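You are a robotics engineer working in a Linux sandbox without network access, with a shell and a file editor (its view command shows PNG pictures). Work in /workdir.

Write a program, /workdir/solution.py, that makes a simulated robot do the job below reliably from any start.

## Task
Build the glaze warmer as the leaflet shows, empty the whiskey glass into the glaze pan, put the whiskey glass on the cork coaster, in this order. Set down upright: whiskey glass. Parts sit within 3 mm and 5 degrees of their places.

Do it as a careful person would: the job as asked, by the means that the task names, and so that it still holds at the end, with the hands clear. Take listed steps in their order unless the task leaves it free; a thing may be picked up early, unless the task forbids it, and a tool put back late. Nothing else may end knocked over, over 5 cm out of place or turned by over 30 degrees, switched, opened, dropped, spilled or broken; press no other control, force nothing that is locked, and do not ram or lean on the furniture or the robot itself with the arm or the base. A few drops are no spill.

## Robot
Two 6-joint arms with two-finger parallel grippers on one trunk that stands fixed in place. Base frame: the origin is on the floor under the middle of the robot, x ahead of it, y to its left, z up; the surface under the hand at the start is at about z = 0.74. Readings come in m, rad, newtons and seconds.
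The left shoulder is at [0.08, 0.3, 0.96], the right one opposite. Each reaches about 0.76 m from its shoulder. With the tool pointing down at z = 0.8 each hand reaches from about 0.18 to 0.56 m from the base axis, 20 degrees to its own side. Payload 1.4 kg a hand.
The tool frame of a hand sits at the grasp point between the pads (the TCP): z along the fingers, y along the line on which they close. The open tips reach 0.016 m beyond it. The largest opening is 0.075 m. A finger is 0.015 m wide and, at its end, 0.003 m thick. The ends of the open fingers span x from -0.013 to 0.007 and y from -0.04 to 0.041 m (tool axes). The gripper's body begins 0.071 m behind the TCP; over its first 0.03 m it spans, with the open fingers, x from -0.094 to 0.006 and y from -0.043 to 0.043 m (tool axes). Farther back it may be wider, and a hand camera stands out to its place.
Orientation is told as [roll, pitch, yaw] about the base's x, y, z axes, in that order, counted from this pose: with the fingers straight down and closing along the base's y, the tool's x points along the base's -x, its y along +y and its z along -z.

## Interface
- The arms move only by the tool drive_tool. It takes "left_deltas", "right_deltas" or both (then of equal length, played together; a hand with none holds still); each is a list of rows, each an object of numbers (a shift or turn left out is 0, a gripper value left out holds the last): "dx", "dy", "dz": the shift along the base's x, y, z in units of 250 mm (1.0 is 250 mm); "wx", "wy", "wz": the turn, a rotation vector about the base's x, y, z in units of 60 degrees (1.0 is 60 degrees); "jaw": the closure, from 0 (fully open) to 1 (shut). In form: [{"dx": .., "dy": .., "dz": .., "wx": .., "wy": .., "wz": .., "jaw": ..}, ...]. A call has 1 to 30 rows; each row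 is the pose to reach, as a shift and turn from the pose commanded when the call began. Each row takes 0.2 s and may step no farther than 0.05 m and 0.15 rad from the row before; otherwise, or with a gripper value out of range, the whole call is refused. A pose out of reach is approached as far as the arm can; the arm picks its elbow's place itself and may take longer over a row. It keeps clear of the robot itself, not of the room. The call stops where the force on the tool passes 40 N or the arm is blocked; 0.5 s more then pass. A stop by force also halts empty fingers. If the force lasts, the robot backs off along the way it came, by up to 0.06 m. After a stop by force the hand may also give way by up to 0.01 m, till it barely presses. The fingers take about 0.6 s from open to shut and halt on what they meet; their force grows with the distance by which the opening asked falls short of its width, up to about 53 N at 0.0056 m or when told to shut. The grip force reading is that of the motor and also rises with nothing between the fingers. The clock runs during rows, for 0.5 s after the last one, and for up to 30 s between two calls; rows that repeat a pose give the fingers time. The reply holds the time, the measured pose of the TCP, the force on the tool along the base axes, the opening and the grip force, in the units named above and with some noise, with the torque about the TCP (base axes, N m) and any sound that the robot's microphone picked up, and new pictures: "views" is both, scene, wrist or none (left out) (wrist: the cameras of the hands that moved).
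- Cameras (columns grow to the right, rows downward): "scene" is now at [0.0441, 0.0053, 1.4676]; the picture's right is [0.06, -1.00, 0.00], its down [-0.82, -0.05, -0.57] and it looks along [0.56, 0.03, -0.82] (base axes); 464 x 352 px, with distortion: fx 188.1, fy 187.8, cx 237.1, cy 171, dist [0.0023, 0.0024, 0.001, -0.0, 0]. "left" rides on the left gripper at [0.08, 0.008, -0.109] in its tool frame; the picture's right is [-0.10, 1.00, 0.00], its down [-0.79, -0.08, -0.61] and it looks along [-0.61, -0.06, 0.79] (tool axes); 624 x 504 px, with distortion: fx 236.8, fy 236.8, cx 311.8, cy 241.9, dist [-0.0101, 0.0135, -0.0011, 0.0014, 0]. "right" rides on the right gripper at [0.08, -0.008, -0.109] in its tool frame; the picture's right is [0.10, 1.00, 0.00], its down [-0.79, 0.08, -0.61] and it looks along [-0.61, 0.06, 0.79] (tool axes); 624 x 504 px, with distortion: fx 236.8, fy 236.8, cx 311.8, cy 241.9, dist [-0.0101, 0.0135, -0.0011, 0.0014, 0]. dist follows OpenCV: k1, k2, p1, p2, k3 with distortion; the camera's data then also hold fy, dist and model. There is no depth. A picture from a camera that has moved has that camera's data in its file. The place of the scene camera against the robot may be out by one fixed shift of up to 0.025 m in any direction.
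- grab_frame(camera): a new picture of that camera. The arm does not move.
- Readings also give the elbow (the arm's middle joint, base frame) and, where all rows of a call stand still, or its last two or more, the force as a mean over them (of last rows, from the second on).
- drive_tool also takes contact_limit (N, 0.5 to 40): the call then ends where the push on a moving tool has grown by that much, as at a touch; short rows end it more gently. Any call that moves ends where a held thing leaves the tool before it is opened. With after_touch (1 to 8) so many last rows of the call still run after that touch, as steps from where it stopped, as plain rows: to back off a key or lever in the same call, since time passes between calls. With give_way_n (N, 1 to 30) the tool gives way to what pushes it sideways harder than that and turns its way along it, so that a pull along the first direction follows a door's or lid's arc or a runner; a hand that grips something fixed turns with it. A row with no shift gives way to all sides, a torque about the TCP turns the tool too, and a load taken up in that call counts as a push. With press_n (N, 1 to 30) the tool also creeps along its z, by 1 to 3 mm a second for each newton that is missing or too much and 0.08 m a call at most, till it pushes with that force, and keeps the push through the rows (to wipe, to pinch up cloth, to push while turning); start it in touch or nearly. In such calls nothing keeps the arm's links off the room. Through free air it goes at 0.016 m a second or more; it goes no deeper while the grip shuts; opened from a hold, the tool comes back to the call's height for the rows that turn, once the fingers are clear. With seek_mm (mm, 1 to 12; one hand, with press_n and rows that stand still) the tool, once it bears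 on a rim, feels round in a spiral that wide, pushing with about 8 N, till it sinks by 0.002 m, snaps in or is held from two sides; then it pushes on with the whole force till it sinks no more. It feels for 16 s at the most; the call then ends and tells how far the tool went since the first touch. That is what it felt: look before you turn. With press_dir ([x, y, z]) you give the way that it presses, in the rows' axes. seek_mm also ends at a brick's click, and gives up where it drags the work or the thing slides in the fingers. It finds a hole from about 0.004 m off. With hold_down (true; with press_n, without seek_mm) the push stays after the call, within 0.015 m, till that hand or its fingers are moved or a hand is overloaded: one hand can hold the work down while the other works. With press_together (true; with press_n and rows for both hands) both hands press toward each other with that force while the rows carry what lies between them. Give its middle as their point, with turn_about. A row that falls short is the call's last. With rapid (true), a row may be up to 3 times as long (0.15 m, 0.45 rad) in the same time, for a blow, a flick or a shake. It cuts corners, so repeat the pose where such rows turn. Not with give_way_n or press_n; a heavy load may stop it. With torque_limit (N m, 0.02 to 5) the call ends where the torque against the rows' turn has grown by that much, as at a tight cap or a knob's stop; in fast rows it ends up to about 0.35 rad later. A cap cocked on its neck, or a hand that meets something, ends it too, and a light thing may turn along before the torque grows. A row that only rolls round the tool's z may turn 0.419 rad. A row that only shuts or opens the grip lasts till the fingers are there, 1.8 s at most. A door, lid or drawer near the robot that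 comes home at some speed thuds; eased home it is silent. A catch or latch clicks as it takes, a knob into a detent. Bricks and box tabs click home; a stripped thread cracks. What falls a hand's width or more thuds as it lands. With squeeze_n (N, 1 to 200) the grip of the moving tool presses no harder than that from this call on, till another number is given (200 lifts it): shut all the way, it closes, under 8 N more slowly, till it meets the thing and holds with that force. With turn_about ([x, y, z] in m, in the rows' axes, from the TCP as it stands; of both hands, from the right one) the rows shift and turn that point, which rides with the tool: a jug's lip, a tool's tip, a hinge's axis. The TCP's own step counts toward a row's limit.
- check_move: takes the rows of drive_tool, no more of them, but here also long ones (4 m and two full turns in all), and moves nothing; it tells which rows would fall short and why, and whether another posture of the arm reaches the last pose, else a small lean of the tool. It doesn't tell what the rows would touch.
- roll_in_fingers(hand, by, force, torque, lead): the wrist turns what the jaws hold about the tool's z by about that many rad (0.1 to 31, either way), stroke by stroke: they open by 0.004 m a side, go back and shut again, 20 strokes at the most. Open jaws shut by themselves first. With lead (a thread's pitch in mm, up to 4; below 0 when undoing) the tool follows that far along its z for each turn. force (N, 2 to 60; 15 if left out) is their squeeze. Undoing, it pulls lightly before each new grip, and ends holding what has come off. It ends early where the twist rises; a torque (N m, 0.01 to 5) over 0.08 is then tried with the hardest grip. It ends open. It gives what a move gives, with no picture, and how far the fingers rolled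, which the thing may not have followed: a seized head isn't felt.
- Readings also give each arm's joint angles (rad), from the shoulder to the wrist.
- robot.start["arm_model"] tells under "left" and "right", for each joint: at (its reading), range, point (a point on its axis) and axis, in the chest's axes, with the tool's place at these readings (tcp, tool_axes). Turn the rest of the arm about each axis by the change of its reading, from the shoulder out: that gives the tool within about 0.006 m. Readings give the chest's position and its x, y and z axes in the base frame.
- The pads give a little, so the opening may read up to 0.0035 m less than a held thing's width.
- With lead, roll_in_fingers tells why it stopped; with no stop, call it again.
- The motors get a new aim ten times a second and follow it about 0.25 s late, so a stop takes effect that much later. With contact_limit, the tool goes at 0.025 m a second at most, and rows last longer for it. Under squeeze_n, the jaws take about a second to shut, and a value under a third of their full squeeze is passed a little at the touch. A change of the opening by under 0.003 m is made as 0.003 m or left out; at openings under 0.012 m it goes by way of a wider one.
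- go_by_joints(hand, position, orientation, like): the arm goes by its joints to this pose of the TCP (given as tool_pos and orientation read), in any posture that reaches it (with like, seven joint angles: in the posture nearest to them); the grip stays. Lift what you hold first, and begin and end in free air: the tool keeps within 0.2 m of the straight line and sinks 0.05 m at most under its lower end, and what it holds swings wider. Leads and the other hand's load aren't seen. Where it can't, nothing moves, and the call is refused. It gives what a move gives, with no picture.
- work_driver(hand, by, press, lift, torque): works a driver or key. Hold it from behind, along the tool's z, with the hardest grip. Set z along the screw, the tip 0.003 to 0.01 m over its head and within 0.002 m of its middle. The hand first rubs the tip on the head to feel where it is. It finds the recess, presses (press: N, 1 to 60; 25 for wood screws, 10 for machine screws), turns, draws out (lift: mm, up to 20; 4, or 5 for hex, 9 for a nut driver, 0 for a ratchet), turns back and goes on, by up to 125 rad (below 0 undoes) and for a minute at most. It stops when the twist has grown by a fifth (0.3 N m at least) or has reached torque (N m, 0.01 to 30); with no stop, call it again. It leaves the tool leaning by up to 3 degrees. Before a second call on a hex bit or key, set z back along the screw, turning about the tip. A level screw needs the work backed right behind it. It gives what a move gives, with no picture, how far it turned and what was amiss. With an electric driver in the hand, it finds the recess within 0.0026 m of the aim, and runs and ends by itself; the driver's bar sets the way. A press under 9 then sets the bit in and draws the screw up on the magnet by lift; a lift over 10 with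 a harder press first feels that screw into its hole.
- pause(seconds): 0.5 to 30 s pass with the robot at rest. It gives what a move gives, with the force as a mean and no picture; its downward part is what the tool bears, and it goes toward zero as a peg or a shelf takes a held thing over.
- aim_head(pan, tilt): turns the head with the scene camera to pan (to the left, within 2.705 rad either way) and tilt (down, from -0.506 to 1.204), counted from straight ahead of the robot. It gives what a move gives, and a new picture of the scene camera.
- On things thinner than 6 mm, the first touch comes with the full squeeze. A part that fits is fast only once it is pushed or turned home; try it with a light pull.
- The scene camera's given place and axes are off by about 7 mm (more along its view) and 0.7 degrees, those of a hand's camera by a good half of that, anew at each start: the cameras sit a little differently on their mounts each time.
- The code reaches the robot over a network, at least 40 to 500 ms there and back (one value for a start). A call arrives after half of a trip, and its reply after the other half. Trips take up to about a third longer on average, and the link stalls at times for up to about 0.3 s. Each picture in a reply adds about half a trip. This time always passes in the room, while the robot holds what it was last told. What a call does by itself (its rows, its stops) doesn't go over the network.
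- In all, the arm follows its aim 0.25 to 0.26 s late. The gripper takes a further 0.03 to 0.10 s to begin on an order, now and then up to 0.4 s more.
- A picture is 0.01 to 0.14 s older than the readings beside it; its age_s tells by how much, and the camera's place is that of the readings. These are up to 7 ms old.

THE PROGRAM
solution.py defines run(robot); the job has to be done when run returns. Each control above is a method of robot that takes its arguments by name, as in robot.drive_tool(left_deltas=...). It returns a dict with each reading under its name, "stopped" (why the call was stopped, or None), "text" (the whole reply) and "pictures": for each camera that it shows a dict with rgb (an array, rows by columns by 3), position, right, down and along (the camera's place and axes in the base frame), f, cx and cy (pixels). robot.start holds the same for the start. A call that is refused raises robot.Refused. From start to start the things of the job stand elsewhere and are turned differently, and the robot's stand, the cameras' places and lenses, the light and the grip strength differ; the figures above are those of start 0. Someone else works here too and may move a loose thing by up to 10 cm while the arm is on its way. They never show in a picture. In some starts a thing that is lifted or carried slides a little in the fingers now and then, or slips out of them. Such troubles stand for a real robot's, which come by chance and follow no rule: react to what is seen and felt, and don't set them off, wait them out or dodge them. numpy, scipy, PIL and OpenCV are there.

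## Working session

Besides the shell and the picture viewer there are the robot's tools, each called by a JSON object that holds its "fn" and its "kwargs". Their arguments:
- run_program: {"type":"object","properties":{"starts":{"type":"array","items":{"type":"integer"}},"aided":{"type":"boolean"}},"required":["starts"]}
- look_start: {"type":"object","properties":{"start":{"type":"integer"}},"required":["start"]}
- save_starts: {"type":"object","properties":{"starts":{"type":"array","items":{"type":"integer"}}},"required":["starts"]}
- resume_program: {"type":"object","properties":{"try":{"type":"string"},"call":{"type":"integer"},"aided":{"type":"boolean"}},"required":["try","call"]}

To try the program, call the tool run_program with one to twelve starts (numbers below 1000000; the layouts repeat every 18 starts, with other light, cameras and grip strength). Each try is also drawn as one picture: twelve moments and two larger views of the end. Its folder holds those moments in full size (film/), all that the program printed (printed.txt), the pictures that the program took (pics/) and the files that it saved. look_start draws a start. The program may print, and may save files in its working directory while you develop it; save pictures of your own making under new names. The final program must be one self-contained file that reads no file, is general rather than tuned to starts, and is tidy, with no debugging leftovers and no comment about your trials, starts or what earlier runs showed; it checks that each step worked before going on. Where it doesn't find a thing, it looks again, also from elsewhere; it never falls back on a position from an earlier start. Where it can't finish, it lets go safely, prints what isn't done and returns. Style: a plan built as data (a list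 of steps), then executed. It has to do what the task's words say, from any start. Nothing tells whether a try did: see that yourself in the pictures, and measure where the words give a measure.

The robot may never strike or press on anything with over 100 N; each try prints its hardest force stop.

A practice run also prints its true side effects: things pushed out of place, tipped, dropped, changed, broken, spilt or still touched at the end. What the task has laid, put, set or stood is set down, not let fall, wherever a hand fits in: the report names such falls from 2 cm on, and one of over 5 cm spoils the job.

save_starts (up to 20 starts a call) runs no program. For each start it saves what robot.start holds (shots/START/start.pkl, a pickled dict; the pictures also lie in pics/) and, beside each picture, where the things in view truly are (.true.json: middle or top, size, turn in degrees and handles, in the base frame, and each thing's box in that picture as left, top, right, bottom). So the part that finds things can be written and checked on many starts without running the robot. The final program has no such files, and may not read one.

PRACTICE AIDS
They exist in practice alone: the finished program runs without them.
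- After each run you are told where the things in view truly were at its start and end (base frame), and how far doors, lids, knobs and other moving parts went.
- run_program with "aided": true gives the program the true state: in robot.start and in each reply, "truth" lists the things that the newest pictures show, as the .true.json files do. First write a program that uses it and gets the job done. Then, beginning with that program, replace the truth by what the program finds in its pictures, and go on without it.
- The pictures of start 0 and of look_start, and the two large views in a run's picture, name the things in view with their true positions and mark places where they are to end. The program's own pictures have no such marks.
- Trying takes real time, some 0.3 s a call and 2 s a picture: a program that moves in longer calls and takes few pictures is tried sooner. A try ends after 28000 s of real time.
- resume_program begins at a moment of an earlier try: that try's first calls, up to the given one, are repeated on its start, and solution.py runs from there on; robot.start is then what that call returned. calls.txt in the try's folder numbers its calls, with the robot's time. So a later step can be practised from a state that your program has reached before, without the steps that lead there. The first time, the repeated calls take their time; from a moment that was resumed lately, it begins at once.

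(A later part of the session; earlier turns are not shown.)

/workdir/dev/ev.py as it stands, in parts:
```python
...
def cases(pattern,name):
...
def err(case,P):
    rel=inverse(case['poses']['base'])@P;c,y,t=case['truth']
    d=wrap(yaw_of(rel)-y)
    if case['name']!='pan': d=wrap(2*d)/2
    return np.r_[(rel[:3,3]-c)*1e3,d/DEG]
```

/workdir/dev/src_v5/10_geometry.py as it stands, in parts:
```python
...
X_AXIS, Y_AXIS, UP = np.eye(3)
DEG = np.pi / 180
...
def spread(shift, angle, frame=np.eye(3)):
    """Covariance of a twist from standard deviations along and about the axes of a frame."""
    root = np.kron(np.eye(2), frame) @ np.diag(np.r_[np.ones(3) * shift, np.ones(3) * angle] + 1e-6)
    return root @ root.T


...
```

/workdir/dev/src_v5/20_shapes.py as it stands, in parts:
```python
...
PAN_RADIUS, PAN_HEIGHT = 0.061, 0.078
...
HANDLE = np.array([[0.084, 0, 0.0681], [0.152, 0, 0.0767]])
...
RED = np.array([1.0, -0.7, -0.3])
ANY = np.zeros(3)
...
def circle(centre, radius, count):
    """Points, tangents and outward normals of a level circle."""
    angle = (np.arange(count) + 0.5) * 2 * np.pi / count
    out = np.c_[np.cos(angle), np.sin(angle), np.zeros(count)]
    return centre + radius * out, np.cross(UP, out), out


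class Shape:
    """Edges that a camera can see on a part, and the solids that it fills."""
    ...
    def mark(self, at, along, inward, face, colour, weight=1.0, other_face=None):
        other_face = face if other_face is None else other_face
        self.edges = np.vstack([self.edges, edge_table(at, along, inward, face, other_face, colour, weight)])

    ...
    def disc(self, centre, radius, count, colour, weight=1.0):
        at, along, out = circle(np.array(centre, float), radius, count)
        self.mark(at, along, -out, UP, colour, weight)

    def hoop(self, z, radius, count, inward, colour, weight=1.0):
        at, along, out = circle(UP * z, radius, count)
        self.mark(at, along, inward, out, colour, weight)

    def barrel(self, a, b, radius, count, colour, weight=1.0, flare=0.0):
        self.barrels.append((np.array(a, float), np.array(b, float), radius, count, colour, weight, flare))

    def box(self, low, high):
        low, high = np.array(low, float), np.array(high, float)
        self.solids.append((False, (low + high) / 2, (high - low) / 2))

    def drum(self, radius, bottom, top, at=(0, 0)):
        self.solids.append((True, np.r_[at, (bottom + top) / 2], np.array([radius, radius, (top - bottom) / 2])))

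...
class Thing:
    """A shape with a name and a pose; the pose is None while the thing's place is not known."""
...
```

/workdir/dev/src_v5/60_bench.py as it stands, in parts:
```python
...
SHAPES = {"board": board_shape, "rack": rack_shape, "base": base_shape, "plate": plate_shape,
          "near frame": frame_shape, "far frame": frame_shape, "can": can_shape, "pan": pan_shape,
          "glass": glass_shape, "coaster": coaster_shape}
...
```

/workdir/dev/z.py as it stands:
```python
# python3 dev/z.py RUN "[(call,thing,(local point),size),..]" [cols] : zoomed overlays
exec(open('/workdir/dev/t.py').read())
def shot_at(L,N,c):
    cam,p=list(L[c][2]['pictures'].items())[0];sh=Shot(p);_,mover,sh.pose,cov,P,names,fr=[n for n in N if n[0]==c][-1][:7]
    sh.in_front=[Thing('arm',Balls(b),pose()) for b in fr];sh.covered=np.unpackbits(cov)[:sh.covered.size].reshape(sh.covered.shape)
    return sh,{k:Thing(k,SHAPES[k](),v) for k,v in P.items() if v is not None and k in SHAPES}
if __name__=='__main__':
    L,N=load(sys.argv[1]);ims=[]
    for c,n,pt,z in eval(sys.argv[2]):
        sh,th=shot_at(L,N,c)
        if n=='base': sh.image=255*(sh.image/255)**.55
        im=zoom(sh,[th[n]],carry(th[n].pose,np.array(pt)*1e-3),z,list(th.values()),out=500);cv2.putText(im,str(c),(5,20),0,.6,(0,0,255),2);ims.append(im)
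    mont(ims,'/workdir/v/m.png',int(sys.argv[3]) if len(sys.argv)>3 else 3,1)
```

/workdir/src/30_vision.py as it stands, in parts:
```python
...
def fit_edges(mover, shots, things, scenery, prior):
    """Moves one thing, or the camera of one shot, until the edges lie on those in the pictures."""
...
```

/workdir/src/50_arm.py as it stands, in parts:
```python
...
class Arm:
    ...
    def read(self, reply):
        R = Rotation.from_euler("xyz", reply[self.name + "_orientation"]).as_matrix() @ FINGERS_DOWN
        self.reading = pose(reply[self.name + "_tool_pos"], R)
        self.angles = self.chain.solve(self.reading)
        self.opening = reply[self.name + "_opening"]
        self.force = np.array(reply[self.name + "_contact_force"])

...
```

```bash
cd /workdir && export OMP_NUM_THREADS=1 OPENBLAS_NUM_THREADS=1; python3 dev/stat.py 018; sed -n '/===== set the pan/,$p' runs/018_start80/dbg.txt | grep -v "fit .* camera" | cut -c1-190 | head -90
```

```text
018_start72 can 1.0/0/0/0 frame+1 1.0/0/0/0 frame-1 0.0/0/0/0 plate 0.0/-0/0/0 pan 0.7/-0/0/0 glass 3.2/43/0
018_start73 can 0.0/0/0/0 frame+1 0.0/0/0/0 frame-1 0.0/0/0/0 plate 1.0/-0/0/0 pan 2.1/-0/0/0 glass 1.4/43/0
018_start75 can 1.0/0/-0/0 frame+1 0.0/0/0/0 frame-1 0.0/0/0/0 plate 1.0/-0/0/0 pan 2.3/-0/1/0 glass 3.2/43/0
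018_start77 can 1.0/0/-0/0 frame+1 0.0/0/0/0 frame-1 0.0/0/0/0 plate 1.0/-0/0/0 pan 1.1/-0/1/0 glass 4.1/43/0
018_start78 can 0.0/0/0/0 frame+1 0.0/0/0/0 frame-1 1.4/0/0/0 plate 0.0/-0/0/0 pan 0.7/-0/0/0 glass 2.2/43/0
018_start79 can 0.0/0/0/0 frame+1 0.0/0/0/0 frame-1 1.0/0/0/0 plate 1.4/-0/0/0 pan 0.6/-0/2/0 glass 3.6/43/0
018_start80 can 1.4/0/0/0 frame+1 0.0/0/0/0 frame-1 0.0/0/0/0 plate 1.0/-0/0/0 pan 222.6/-82/49/1 glass 145.5/39/0
018_start84 can 0.0/0/0/0 frame+1 1.0/0/0/0 frame-1 0.0/0/0/0 plate 0.0/-0/0/0 pan 0.7/-0/0/0 glass 2.0/43/0
[150] ===== set the pan between the plate's pins, handle to the near left t 410.1
[152]   fit [152] base share 0.61 of 74 (-0.2 -0.9 -0.5 mm, 0.1 -0.2 -0.2 deg) sd (0.6 0.4 0.8 mm, 0.4 0.4 0.3 deg)
[152]   fit [152] pan share 0.15 of 88 (1.4 7.5 0.4 mm, -0.1 0.2 -3.6 deg) sd (3.3 1.9 1.0 mm, 0.5 0.5 1.0 deg)
[152]   fit [152] glass share 0.71 of 85 (-0.6 -0.7 -0.4 mm, -0.2 0.3 -0.0 deg) sd (0.5 0.4 0.4 mm, 0.3 0.3 2.0 deg)
[152]   fit [152] coaster share 0.74 of 56 (-0.5 -0.3 0.1 mm, 0.1 -0.2 0.6 deg) sd (0.2 0.6 0.7 mm, 0.4 0.4 1.6 deg)
[152] TROUBLE no longer in place: pan
[157]   fit [155, 157] pan share 0.89 of 144 (-0.6 -0.2 -0.2 mm, 0.1 -0.2 0.0 deg) sd (0.3 0.3 0.3 mm, 0.2 0.2 0.3 deg)
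[157]   fit [155, 157] pan share 0.89 of 215 (-0.3 0.2 0.3 mm, 0.1 0.2 0.5 deg) sd (0.2 0.3 0.2 mm, 0.2 0.1 0.1 deg)
[157]   fit [155, 157] pan share 0.14 of 104 (-0.8 -1.8 0.1 mm, 0.5 -0.6 -0.0 deg) sd (1.9 2.0 0.9 mm, 1.1 0.8 0.3 deg)
[157]   fit [155, 157] pan share 0.21 of 171 (-0.3 -0.2 0.1 mm, 0.0 -0.0 1.4 deg) sd (1.2 1.0 0.8 mm, 0.3 0.3 0.6 deg)
[157]   fit [155, 157] pan share 0.14 of 105 (-1.3 -0.2 -0.0 mm, -0.3 0.9 0.0 deg) sd (1.5 1.9 0.9 mm, 0.9 0.6 0.3 deg)
[157]   fit [155, 157] pan share 0.28 of 172 (0.2 -0.7 0.1 mm, -0.0 -0.0 1.1 deg) sd (1.3 1.2 0.9 mm, 0.3 0.3 0.5 deg)
[157] search pan (array([0.5656, 0.1364, 0.7521]), -179, 0)
[157]    truth glaze pan [0.517, 0.134, 0.794] -179.0 0 [0.752, 0.837]
[159]   fit [159] base share 0.67 of 72 (0.2 -0.2 -0.3 mm, -0.0 0.0 0.0 deg) sd (0.5 0.9 0.9 mm, 0.5 0.4 0.4 deg)
[159]   fit [159] pan share 0.96 of 89 (0.0 -0.2 -0.4 mm, 0.2 0.1 -0.0 deg) sd (1.0 0.5 0.8 mm, 0.3 0.3 0.2 deg)
[159]   fit [159] glass share 0.94 of 100 (0.3 0.2 -0.4 mm, -0.0 0.1 -0.0 deg) sd (0.4 0.6 0.7 mm, 0.3 0.3 2.0 deg)
[159]   fit [159] coaster share 0.79 of 34 (1.1 -0.7 -0.1 mm, 0.0 0.0 -0.1 deg) sd (0.4 0.3 1.0 mm, 0.5 0.5 2.0 deg)
[160] fingers left 0.0296 0.0 [0.1 0.1 0.3]
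[162] ease left () err (-2.5 0.6 -2.0 mm, -0.1 0.4 0.3 deg) F [-0.1  0.3 -0.3]
[163]   fit [163] base share 0.70 of 25 (0.8 -0.2 -0.2 mm, -0.0 0.1 -0.0 deg) sd (0.6 0.7 0.8 mm, 0.4 0.4 0.7 deg)
[163]   fit [163] pan share 0.84 of 74 (-1.8 -0.2 0.3 mm, 0.0 0.1 1.4 deg) sd (0.5 0.3 0.2 mm, 0.1 0.1 0.2 deg)
[163]   fit [163] glass share 0.00 of 0 (0.0 0.0 0.0 mm, 0.0 0.0 0.0 deg) sd (4.0 4.0 1.0 mm, 0.5 0.5 2.0 deg)
[163]   fit [163] coaster share 0.00 of 0 (0.0 0.0 0.0 mm, 0.0 0.0 0.0 deg) sd (4.0 4.0 1.0 mm, 0.5 0.5 2.0 deg)
[163]   fit [163] pan share 0.85 of 74 (-0.1 -0.0 0.0 mm, -0.0 0.0 0.0 deg) sd (0.5 0.3 0.2 mm, 0.1 0.1 0.2 deg)
[165] ease left () err (-1.0 0.5 0.6 mm, 0.2 0.2 0.3 deg) F [-0.4 -0.5  0.8]
[166] fingers left 0.0051 55.9 [-0.9 -0.6  1.4]
[167] ease left (-3.8,) err (0.7 1.9 4.0 mm, 0.6 -0.0 0.4 deg) F [-0.2 -0.3 -0.9]
[169]   fit [169] pan share 0.18 of 14 (0.6 0.0 -0.1 mm, -0.0 -0.3 -0.1 deg) sd (1.0 1.0 1.1 mm, 0.7 0.7 0.6 deg)
[169] measured 
[169] -- seat pan left grip z-lean 44
[171] ease left () (-2.9 0.5 43.6 mm, -0.5 3.0 0.4 deg) F [ 0.   0.2 -3.8]
[174]   fit [173, 174] pan share 0.32 of 29 (0.3 -1.2 -1.8 mm, -0.5 -0.2 -0.1 deg) sd (1.2 0.6 1.0 mm, 0.5 0.8 0.6 deg)
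[174]   fit [173, 174] pan share 0.41 of 20 (-3.5 4.2 1.5 mm, 3.8 3.4 -0.2 deg) sd (1.6 1.3 1.3 mm, 1.0 1.3 0.9 deg)
[174] measured (-7.7 5.0 43.4 mm, 3.4 6.5 0.0 deg)
[174]   fit [173, 174] base share 0.70 of 56 (-0.8 0.1 -0.2 mm, 0.0 -0.1 0.1 deg) sd (0.4 0.5 0.6 mm, 0.4 0.3 0.5 deg)
[174]   fit [173, 174] glass share 0.49 of 86 (0.1 -1.2 -0.3 mm, 0.1 0.0 0.0 deg) sd (0.8 2.2 0.8 mm, 0.5 0.5 2.0 deg)
[174]   fit [173, 174] coaster share 0.00 of 0 (0.0 0.0 0.0 mm, 0.0 0.0 0.0 deg) sd (4.0 4.0 1.0 mm, 0.5 0.5 2.0 deg)
[175] ease left () (-1.1 2.0 10.6 mm, 0.0 0.4 0.0 deg) F [-0.6  0.  -3.3]
[176] ease left () (-1.8 1.9 13.8 mm, 0.4 0.4 -0.1 deg) F [-0.1  0.1 -3.7]
[177] ease left () (-1.5 1.3 16.2 mm, 0.2 0.1 -0.0 deg) F [ 0.7 -0.8 -2.6]
[179]   fit [178, 179] pan share 0.48 of 22 (0.6 -0.3 -0.2 mm, -0.1 -0.1 -0.1 deg) sd (1.1 0.7 0.6 mm, 0.3 0.8 0.5 deg)
[179] measured (-1.7 1.0 15.0 mm, 0.1 0.0 -0.2 deg)
[179]   fit [178, 179] base share 0.61 of 62 (-0.7 -0.1 -0.2 mm, 0.0 -0.1 0.2 deg) sd (0.5 0.5 0.6 mm, 0.4 0.3 0.5 deg)
[179]   fit [178, 179] glass share 0.48 of 86 (0.2 -1.5 -0.5 mm, 0.1 0.0 0.0 deg) sd (0.8 2.2 0.8 mm, 0.5 0.5 2.0 deg)
[179]   fit [178, 179] coaster share 0.00 of 0 (0.0 0.0 0.0 mm, 0.0 0.0 0.0 deg) sd (4.0 4.0 1.0 mm, 0.5 0.5 2.0 deg)
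[180] ease left () (1.3 0.6 14.4 mm, 0.1 -0.1 -0.0 deg) F [ 0.2  0.3 -4. ]
[181] ease left () (-0.8 0.4 15.0 mm, -0.1 0.0 0.1 deg) F [-1.4  1.5 -3.5]
[182] ease left () (0.1 -1.0 16.4 mm, -0.1 -0.2 -0.1 deg) F [-0.8 -0.1 -4.4]
[183] ease left () (1.7 -0.7 9.8 mm, -0.3 -0.6 0.0 deg) F [-0.9  0.  -2.9]
[185] ease left () (0.7 0.3 15.9 mm, 0.1 0.1 -0.2 deg) F [ 0.2  0.2 -3. ]
[187]   fit [186, 187] pan share 0.41 of 27 (0.4 -0.3 0.1 mm, -0.2 -0.1 0.0 deg) sd (1.1 1.5 0.7 mm, 0.4 0.8 0.7 deg)
[187]   fit [186, 187] pan share 0.47 of 27 (0.7 -0.9 0.1 mm, -0.4 -0.1 -0.8 deg) sd (1.3 1.5 0.9 mm, 0.5 1.2 0.8 deg)
[187] measured (0.9 -0.1 15.6 mm, -0.1 -0.0 -0.2 deg)
[187]   fit [186, 187] base share 0.60 of 61 (-0.3 0.0 -0.2 mm, 0.0 0.0 0.1 deg) sd (0.5 0.5 0.6 mm, 0.4 0.4 0.5 deg)
[187]   fit [186, 187] glass share 0.46 of 86 (-0.0 -0.6 0.2 mm, -0.0 -0.0 -0.0 deg) sd (0.8 2.3 0.8 mm, 0.5 0.5 2.0 deg)
[187]   fit [186, 187] coaster share 0.00 of 0 (0.0 0.0 0.0 mm, 0.0 0.0 0.0 deg) sd (4.0 4.0 1.0 mm, 0.5 0.5 2.0 deg)
[188] ease left () (-0.2 -0.1 14.0 mm, 0.1 0.1 0.1 deg) F [-0.3 -0.7 -3.1]
[189] ease left () (1.7 -0.6 10.0 mm, -0.5 -0.8 0.3 deg) F [ 0.9  0.5 -2.8]
[191] ease left () (0.2 -0.6 16.8 mm, -0.2 -0.1 -0.0 deg) F [-0.4  0.5 -4.8]
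[193]   fit [192, 193] pan share 0.39 of 17 (0.5 -0.8 0.1 mm, -0.4 -0.4 -0.1 deg) sd (1.0 0.9 1.1 mm, 0.7 0.9 0.6 deg)
[193] measured (0.8 -1.3 16.0 mm, -0.5 -0.4 -0.1 deg)
[193]   fit [192, 193] base share 0.61 of 61 (-0.5 -0.1 -0.2 mm, 0.0 -0.0 0.1 deg) sd (0.5 0.5 0.6 mm, 0.4 0.4 0.5 deg)
[193]   fit [192, 193] glass share 0.48 of 86 (0.4 -1.2 -0.3 mm, 0.1 -0.0 0.0 deg) sd (0.8 2.2 0.8 mm, 0.5 0.5 2.0 deg)
[193]   fit [192, 193] coaster share 0.00 of 0 (0.0 0.0 0.0 mm, 0.0 0.0 0.0 deg) sd (4.0 4.0 1.0 mm, 0.5 0.5 2.0 deg)
[194] ease left () (-1.9 0.4 14.7 mm, 0.1 0.1 0.3 deg) F [ 1.1  0.4 -4.2]
[195] ease left () (-0.2 -0.9 9.7 mm, -0.6 -0.7 0.5 deg) F [ 0.   0.3 -3.5]
[197] ease left () (-0.2 0.6 16.6 mm, -0.0 0.1 -0.0 deg) F [ 0.1  0.3 -4.4]
[199]   fit [198, 199] pan share 0.31 of 17 (0.8 -0.2 0.5 mm, -0.2 -0.3 -0.3 deg) sd (1.1 1.5 1.2 mm, 0.7 0.9 0.7 deg)
[199] measured (-0.3 0.1 16.8 mm, -0.1 -0.2 -0.3 deg)
[199]   fit [198, 199] base share 0.60 of 62 (-0.4 -0.1 -0.3 mm, 0.0 -0.0 0.1 deg) sd (0.5 0.5 0.6 mm, 0.4 0.3 0.5 deg)
[199]   fit [198, 199] glass share 0.46 of 86 (0.5 -1.1 -0.3 mm, 0.1 0.0 0.0 deg) sd (0.8 2.3 0.8 mm, 0.5 0.5 2.0 deg)
[199]   fit [198, 199] coaster share 0.00 of 0 (0.0 0.0 0.0 mm, 0.0 0.0 0.0 deg) sd (4.0 4.0 1.0 mm, 0.5 0.5 2.0 deg)
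[200] ease left () (1.1 -0.1 17.3 mm, 0.1 -0.3 1.5 deg) F [-0.7  0.1 -4.5]
[201] ease left () (0.8 -0.4 14.2 mm, 0.1 -0.1 1.5 deg) F [ 0.5 -0.1 -4. ]
[202] ease left () (2.3 -2.6 9.9 mm, -0.4 -0.6 1.3 deg) F [-0.3  0.7 -2.5]
[203] TROUBLE the pan does not go into its place
[203] -- seat pan left grip z-lean 49
[206] ease left () (1.1 -0.2 46.4 mm, -0.2 0.4 0.2 deg) F [ 1.4 -1.1 -4. ]
[209]   fit [208, 209] pan share 0.54 of 22 (-1.0 0.4 -1.2 mm, -0.1 0.0 0.4 deg) sd (1.1 0.8 0.6 mm, 0.5 0.7 0.6 deg)
[209] measured (-0.5 0.3 45.0 mm, -0.3 0.4 0.6 deg)
[209]   fit [208, 209] base share 0.72 of 81 (-0.2 -5.7 -0.7 mm, 0.2 0.1 0.0 deg) sd (0.3 0.6 0.5 mm, 0.4 0.4 0.4 deg)
[209]   fit [208, 209] glass share 0.38 of 84 (0.4 -1.8 -0.5 mm, 0.0 0.1 0.0 deg) sd (1.1 2.3 0.8 mm, 0.5 0.5 2.0 deg)
[209]   fit [208, 209] coaster share 0.00 of 0 (0.0 0.0 0.0 mm, 0.0 0.0 0.0 deg) sd (4.0 4.0 1.0 mm, 0.5 0.5 2.0 deg)
[210] ease left () (-0.4 0.6 18.2 mm, -0.1 0.1 -0.0 deg) F [-1.2  0.7 -3.7]
[212]   fit [211, 212] pan share 0.56 of 30 (0.2 0.7 2.0 mm, 0.6 0.1 -0.3 deg) sd (1.2 0.7 0.5 mm, 0.3 0.7 0.5 deg)
[212]   fit [211, 212] pan share 0.59 of 29 (-0.4 2.0 2.5 mm, 0.8 -0.6 -0.3 deg) sd (1.3 0.7 0.5 mm, 0.4 0.8 0.7 deg)
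[212] measured (-0.1 1.4 19.8 mm, 0.5 0.2 -0.3 deg)
[212]   fit [211, 212] base share 0.66 of 78 (0.2 0.8 -0.4 mm, 0.1 -0.0 -0.4 deg) sd (0.4 0.6 0.5 mm, 0.4 0.4 0.5 deg)
[212]   fit [211, 212] glass share 0.37 of 85 (0.4 -1.4 -0.4 mm, 0.0 0.1 0.0 deg) sd (1.1 2.3 0.8 mm, 0.5 0.5 2.0 deg)
```

View /workdir/runs/018_start80/film.png

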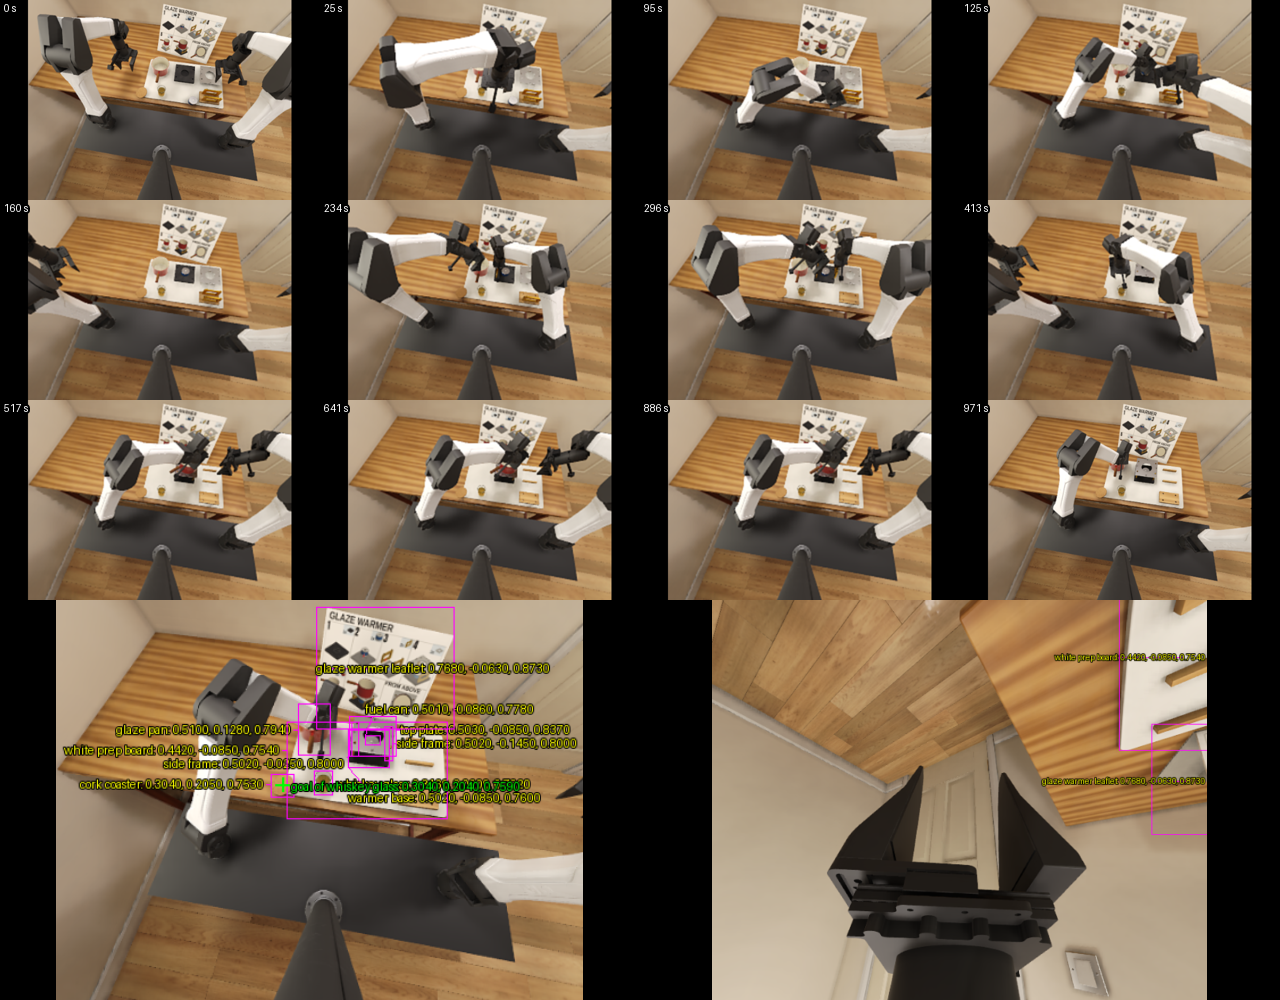

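```bash
cd /workdir && export OMP_NUM_THREADS=1 OPENBLAS_NUM_THREADS=1; python3 dev/z.py 018_start80 "[(169,'pan',(0,0,40),.3),(173,'pan',(0,0,40),.3),(174,'pan',(0,0,40),.3),(178,'pan',(0,0,40),.3),(179,'pan',(0,0,40),.25),(209,'pan',(0,0,40),.25)]"; grep -h "pan share" runs/018_start7[3589]/dbg.txt | grep -v "\[[0-9]*, [0-9]*, " | awk '{print $1,$4,$5,$6,$7,$8,$9}' | tail -60 | tr '\n' ';'
```

```text
[62] 62] pan share 0.91 of 113;[66] 66] pan share 0.89 of 106;[70] 70] pan share 0.92 of 105;[78] pan share 0.94 of 105 (0.5;[82] pan share 0.96 of 35 (0.3;[94] 94] pan share 0.93 of 17;[98] 98] pan share 0.88 of 10;[105] 105] pan share 0.87 of 9;[110] 110] pan share 0.88 of 8;[118] pan share 0.95 of 110 (-0.2;[122] pan share 0.76 of 40 (0.3;[133] 133] pan share 0.97 of 33;[137] 137] pan share 0.97 of 33;[142] 142] pan share 0.97 of 33;[152] pan share 0.89 of 67 (-0.7;[156] pan share 0.85 of 98 (-1.0;[156] pan share 0.85 of 98 (-0.1;[162] pan share 0.73 of 79 (4.1;[167] 167] pan share 0.60 of 131;[167] 167] pan share 0.60 of 131;[167] pan share 0.84 of 52 (-2.1;[170] 170] pan share 0.60 of 130;[170] 170] pan share 0.59 of 131;[170] pan share 0.86 of 51 (-2.1;[177] 177] pan share 0.79 of 132;[177] pan share 0.87 of 53 (-0.5;[183] 183] pan share 0.82 of 161;[199] pan share 0.98 of 36 (-0.6;[16] pan share 0.95 of 100 (0.2;[20] pan share 0.90 of 73 (1.0;[31] 31] pan share 0.96 of 63;[34] 34] pan share 0.95 of 41;[38] 38] pan share 0.95 of 41;[46] pan share 0.96 of 109 (-0.1;[50] pan share 1.00 of 17 (0.4;[62] 62] pan share 0.91 of 121;[66] 66] pan share 0.94 of 113;[70] 70] pan share 0.93 of 109;[78] pan share 0.95 of 111 (0.3;[82] pan share 0.95 of 36 (0.7;[94] 94] pan share 0.99 of 28;[98] 98] pan share 0.99 of 20;[102] 102] pan share 1.00 of 17;[110] pan share 0.95 of 110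 (0.5;[114] pan share 0.87 of 43 (0.9;[125] 125] pan share 1.00 of 23;[130] 130] pan share 1.00 of 21;[135] 135] pan share 1.00 of 21;[141] 141] pan share 1.00 of 21;[146] 146] pan share 1.00 of 21;[152] 152] pan share 1.00 of 21;[161] pan share 0.97 of 52 (0.4;[165] pan share 0.91 of 66 (-0.4;[165] pan share 0.91 of 66 (-0.4;[171] pan share 0.22 of 13 (-0.1;[174] pan share 0.20 of 14 (0.2;[177] pan share 0.20 of 12 (-0.5;[183] pan share 0.16 of 12 (-0.0;[191] 191] pan share 0.86 of 185;[207] pan share 0.92 of 42 (-0.1;
```

View /workdir/v/m.png

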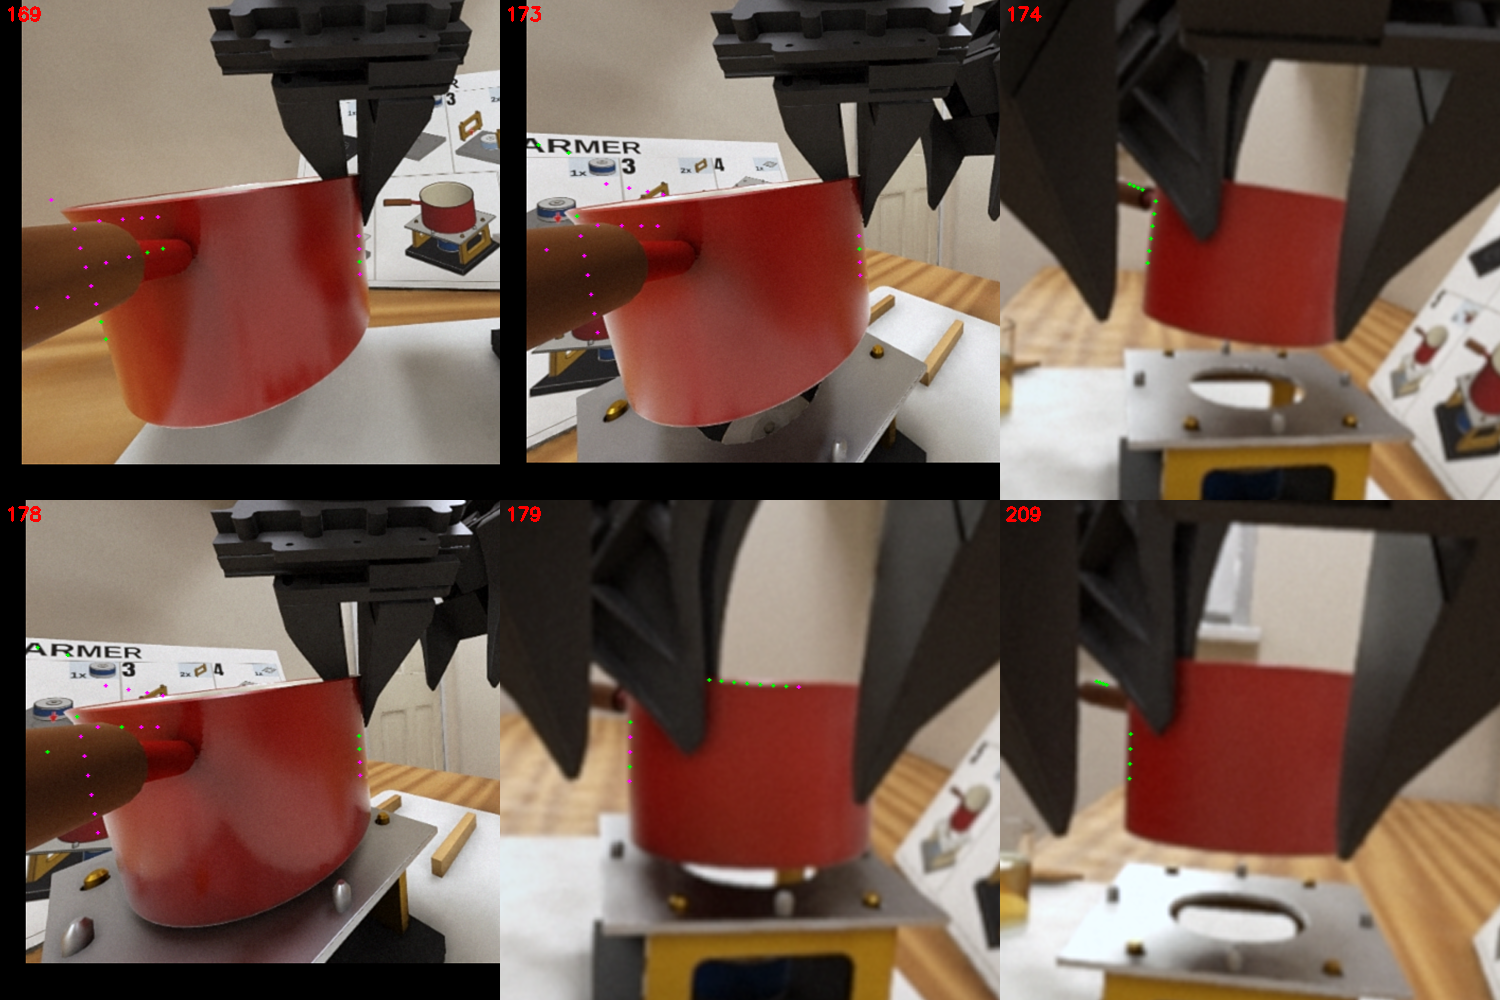

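```bash
cd /workdir && export OMP_NUM_THREADS=1 OPENBLAS_NUM_THREADS=1; grep -A8 "def bowl_shape" dev/src_v4/20_shapes.py; cat > dev/q12.py <<'E'
exec(open('/workdir/dev/ev.py').read())
def bowl(zr=.0781,rr=.0608,zf=.0024,rf=.0581,wf=.6):
    s = Shape()
    s.disc(UP * 0.0782, 0.0604, 72, -RED)
    at, along, out = circle(UP * zr, rr, 72)
    s.mark(at, along, -UP, out, RED, 1.0, 0.08*out-UP)
    s.hoop(zf, rf, 60, UP, RED, wf)
    s.barrel(UP * 0.008, UP * 0.072, 0.0582, 8, RED, 0.3, flare=0.0027)
    s.drum(0.0595, 0, 0.04);s.drum(PAN_RADIUS, 0.04, PAN_HEIGHT)
    s.shading = 2
    s.barrel(*HANDLE, 0.0088, 14, ANY)
    s.barrel((0.063, 0, 0.0654), HANDLE[0], 0.0045, 4, RED)
    s.box((0.061, -0.009, 0.059), (0.152, 0.009, 0.086))
    return s
if __name__=='__main__':
    cs=[c for c in cases(sys.argv[1],'pan') if c['opening']<.02];cs=cs[::max(1,len(cs)//50)];R=defaultdict(list)
    for c in cs:
        sc={k:Thing(k,SHAPES[k](),v) for k,v in c['poses'].items() if v is not None and k in SHAPES};t=sc['pan'];P=t.pose;S=list(sc.values())
        R['logged'].append(np.r_[err(c,P),0,0])
        for key in ((),(.0781,.0608,.0024,.0581,1.),(.0781,.0608,.0024,.0586,1.)):
            t.shape=bowl(*key);t.pose=P;f=fit_edges(t,c['shots'],[t],S,spread(.004,2.5*DEG));R[key].append(np.r_[err(c,t.pose),f.share,f.in_view])
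        if len(sys.argv)>2: print(c['run'],c['call'],np.round(R['logged'][-1][:4],1),np.round(R[()][-1],1))
    for k,v in R.items(): v=np.array(v);print('   ',k,'mean',np.round(v.mean(0),2),'rms',np.round(np.sqrt((v**2).mean(0)),2)[:4],'max',np.round(abs(v).max(0),1)[:4])
E
python3 dev/q12.py '018*' v > /tmp/a.txt & python3 dev/q12.py '01[5-7]*' > /tmp/b.txt; wait; cat /tmp/a.txt /tmp/b.txt
```

```text
def bowl_shape():
    s = Shape()
    s.disc(UP * 0.0782, 0.0604, 72, -RED)
    s.hoop(0.0024, 0.0587, 60, UP, RED)
    s.barrel(UP * 0.008, UP * 0.072, 0.0582, 8, RED, 0.3, flare=0.0027)
    s.drum(PAN_RADIUS, 0, PAN_HEIGHT)
    s.shading = 1
    return s

018_start72 177 [ 5.9  2.  -2.4  0.1] [  5.2   1.9  -2.5   0.    0.8 159.4]
018_start72 182 [ 0.2 -0.5 -0.1  0.1] [ -0.6  -0.4  -0.    0.1   0.8 157.3]
018_start72 189 [-0.5 -0.8  0.6  0.1] [ -0.8  -0.6   0.7   0.2   0.8 157.7]
018_start73 165 [ 4.5 -1.9  4.  -0.6] [-2.2 -2.2  1.5  0.6  0.7 92.5]
018_start73 171 [ 0.6  5.  -1.1 -1.3] [ -0.7   0.2   0.7  -1.2   0.7 100.5]
018_start73 175 [ 2.7  0.7 -0.8 -0.2] [ -1.8   0.6  -0.6   0.4   0.7 100.1]
018_start73 181 [ 1.   4.1  0.2 -1. ] [  0.5   1.4   0.3  -2.4   0.7 125.7]
018_start73 207 [-0.3 -0.6 -0.1  0.1] [ -1.6  -1.4   0.2  -0.9   0.7 141.9]
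018_start73 211 [-0.4 -0.4  0.2 -0. ] [ -1.3  -0.7   0.3  -0.4   0.7 151.4]
018_start73 218 [-0.5 -0.3 -0.8 -0.8] [ -0.7  -0.5  -0.7  -0.9   0.7 157.6]
018_start73 244 [ 0.4 -0.2 -0.7 -0.1] [ -1.8  -1.4  -0.2  -0.6   0.7 115.3]
018_start73 249 [ 0.4  0.  -0.3 -0.6] [ -1.3  -1.    0.   -1.4   0.8 110.8]
018_start73 255 [ 1.3  1.2 -0.6 -0.3] [ -0.1   0.4  -0.3  -1.5   0.7 131.3]
018_start73 282 [ 0.2 -0.9 -0.4  0.4] [ -1.3  -1.9   0.1  -0.6   0.7 142.6]
018_start73 286 [ 0.1  0.4 -0.8 -0. ] [ -1.   -0.1  -0.5  -0.5   0.8 151.5]
018_start73 291 [-0.9 -0.5 -0.3 -0.8] [ -0.9  -0.5  -0.3  -0.8   0.7 156.9]
018_start73 317 [-0.5  0.4 -0.3  1.1] [ -2.   -0.7   0.1   2.7   0.6 121.1]
018_start73 322 [ 0.8  0.7 -0.1  0.5] [ -0.5  -0.4   0.3   0.3   0.7 125.9]
018_start73 326 [ 0.4  0.4 -0.9 -0.1] [ -1.   -1.3  -0.6  -2.5   0.6 150. ]
018_start75 189 [ 1.2 -2.7 -3.3 -1.9] [  0.3  -1.1  -2.8  -2.    0.7 128.5]
018_start75 193 [-1.1 -1.5  0.5 -1.2] [ -1.   -1.9   1.4  -1.4   0.8 141.3]
018_start75 199 [-1.5 -1.1  0.1 -1. ] [ -1.   -0.    0.1  -0.8   0.8 141.2]
018_start77 162 [-0.9  0.5 -2.3 -0.3] [ -1.    2.4  -2.7  -0.    0.7 120.5]
018_start77 166 [ 0.8 -0.2  0.1 -0.8] [  0.3  -2.2   0.7  -1.4   0.7 125.3]
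018_start77 171 [ 1.1 -2.6  0.5 -0.3] [  1.2  -0.6  -0.    0.4   0.8 124.2]
018_start78 166 [ 2.6  2.5 -1.3  0. ] [  2.6   1.9  -1.6  -0.1   0.5 156.6]
018_start78 169 [ 3.2 -0.5  1.3 -0.1] [  3.6  -0.8   1.3  -0.2   0.5 158.7]
018_start78 176 [ 1.6 -0.6  1.   0.3] [  1.3  -0.5   1.    0.3   0.8 159.5]
018_start80 173 [-4.6  5.7  3.9 -1. ] [-5.6  0.3 -0.6  1.6  0.7 77.1]
018_start80 178 [-0.   3.3  8.5 -0.2] [-1.1 -2.3  4.2  2.5  0.7 72.1]
018_start80 186 [ 1.4  2.1  9.  -2. ] [-0.4 -2.7  5.   1.2  0.7 73.2]
018_start80 192 [ 0.9  1.5  8.5 -1.1] [-1.  -3.2  4.4  1.4  0.7 72.1]
018_start80 198 [ 1.9  1.9  8.3 -1.3] [-0.8 -2.5  3.6  1.6  0.7 72.1]
018_start80 208 [ 0.6  3.1  7.5 -0.4] [-1.1 -1.7  4.7  1.7  0.7 79.8]
018_start80 211 [ 0.4 10.6  9.8 -1.3] [-0.8  3.7  4.   1.5  0.7 74.2]
018_start80 218 [-0.3 10.6  9.7 -1.4] [-1.1  3.6  4.1  2.   0.7 73.5]
018_start80 223 [-0.6 11.6 10.1 -0. ] [-1.3  4.   4.2  1.9  0.7 73.2]
018_start80 231 [-0.9 11.9 10.4 -0.4] [-1.   3.8  4.4  1.6  0.6 73.5]
018_start80 240 [-0.4  5.   9.3 -1. ] [-2.3 -0.8  4.2  1.6  0.7 77.5]
018_start80 244 [ 2.3  4.  11.  -1. ] [-0.8 -2.2  4.9  1.9  0.6 75. ]
018_start80 252 [ 1.4  4.   9.7 -0.9] [-0.7 -1.9  4.1  2.1  0.7 74.7]
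018_start80 261 [ 1.   3.5 10.4 -1.2] [-1.3 -2.3  4.7  0.6  0.6 76. ]
018_start80 267 [ 2.   3.2 11.7 -0.5] [-1.3 -2.8  5.5  1.5  0.6 73.3]
018_start80 278 [ 0.7  3.8  9.9 -1.4] [-2.1 -1.4  4.6  1.4  0.7 74.3]
018_start80 281 [ 0.1 10.6 11.6 -0.9] [-0.8  2.9  5.1 -0.6  0.7 73.2]
018_start80 289 [-0.4 12.  12.8  0.3] [-0.6  3.2  6.   1.8  0.6 70.6]
018_start80 297 [-0.5 13.2 14.1 -0.3] [-0.2  3.5  6.9  1.6  0.6 70.5]
018_start80 304 [-1.2 13.4 14.7 -1.4] [-1.   2.3  7.5  1.   0.5 69.8]
018_start80 314 [-0.2 11.6 12.1 -0.5] [-1.   3.9  5.4  4.3  0.5 78. ]
018_start80 318 [ 1.   5.1 13.3 -1. ] [-1.  -3.2  5.8  0.9  0.6 73.1]
018_start80 326 [ 1.4  5.9 13.8 -0.5] [ 0.  -3.   6.  -0.1  0.5 75.5]
018_start80 331 [ 2.3  4.6 13.8 -0.8] [-0.2 -1.3  7.7  1.   0.5 74.2]
018_start80 340 [ 2.1  5.9 14.7 -1.1] [ 0.5 -2.8  6.9 -0.8  0.5 75.3]
018_start84 176 [-1.4 -0.6  0.9 -0.8] [ -2.3  -0.7   1.1  -1.9   0.8 160.5]
018_start84 180 [ 0.6  0.8 -0.4  0.9] [ -0.6   0.7  -0.1  -0.2   0.8 169.8]
018_start84 186 [ 0.6  0.7 -0.3  0.5] [  0.3   0.1  -0.3  -0.1   0.7 173.2]
    logged mean [ 0.58  3.06  4.66 -0.53  0.    0.  ] rms [1.66 5.34 7.44 0.84] max [ 5.9 13.4 14.7  2. ]
    () mean [ -0.67  -0.26   2.14   0.33   0.68 110.01] rms [1.61 2.06 3.55 1.43] max [5.6 4.  7.7 4.3]
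    (0.0781, 0.0608, 0.0024, 0.0581, 1.0) mean [ -0.72  -0.36   1.88   0.59   0.7  126.81] rms [1.52 2.11 3.17 1.53] max [5.6 4.2 6.7 3.2]
    (0.0781, 0.0608, 0.0024, 0.0586, 1.0) mean [ -0.23  -0.46   1.91   0.41   0.71 126.74] rms [1.37 2.14 3.3  1.38] max [5.5 4.4 6.7 2.8]
    logged mean [ 0.42  0.53 -0.05 -0.04  0.    0.  ] rms [1.81 1.61 1.29 1.16] max [6.1 5.3 4.1 4.3]
    () mean [ -0.36   0.29   0.15  -0.37   0.75 139.55] rms [1.9  1.76 1.38 1.31] max [5.9 5.6 3.9 5.4]
    (0.0781, 0.0608, 0.0024, 0.0581, 1.0) mean [ -0.29   0.47   0.06  -0.21   0.75 156.71] rms [1.83 1.77 1.37 1.41] max [5.8 5.6 3.9 4.4]
    (0.0781, 0.0608, 0.0024, 0.0586, 1.0) mean [  0.12   0.41   0.1   -0.19   0.76 156.65] rms [1.8  1.66 1.38 1.38] max [6.3 5.3 4.1 6.3]
```

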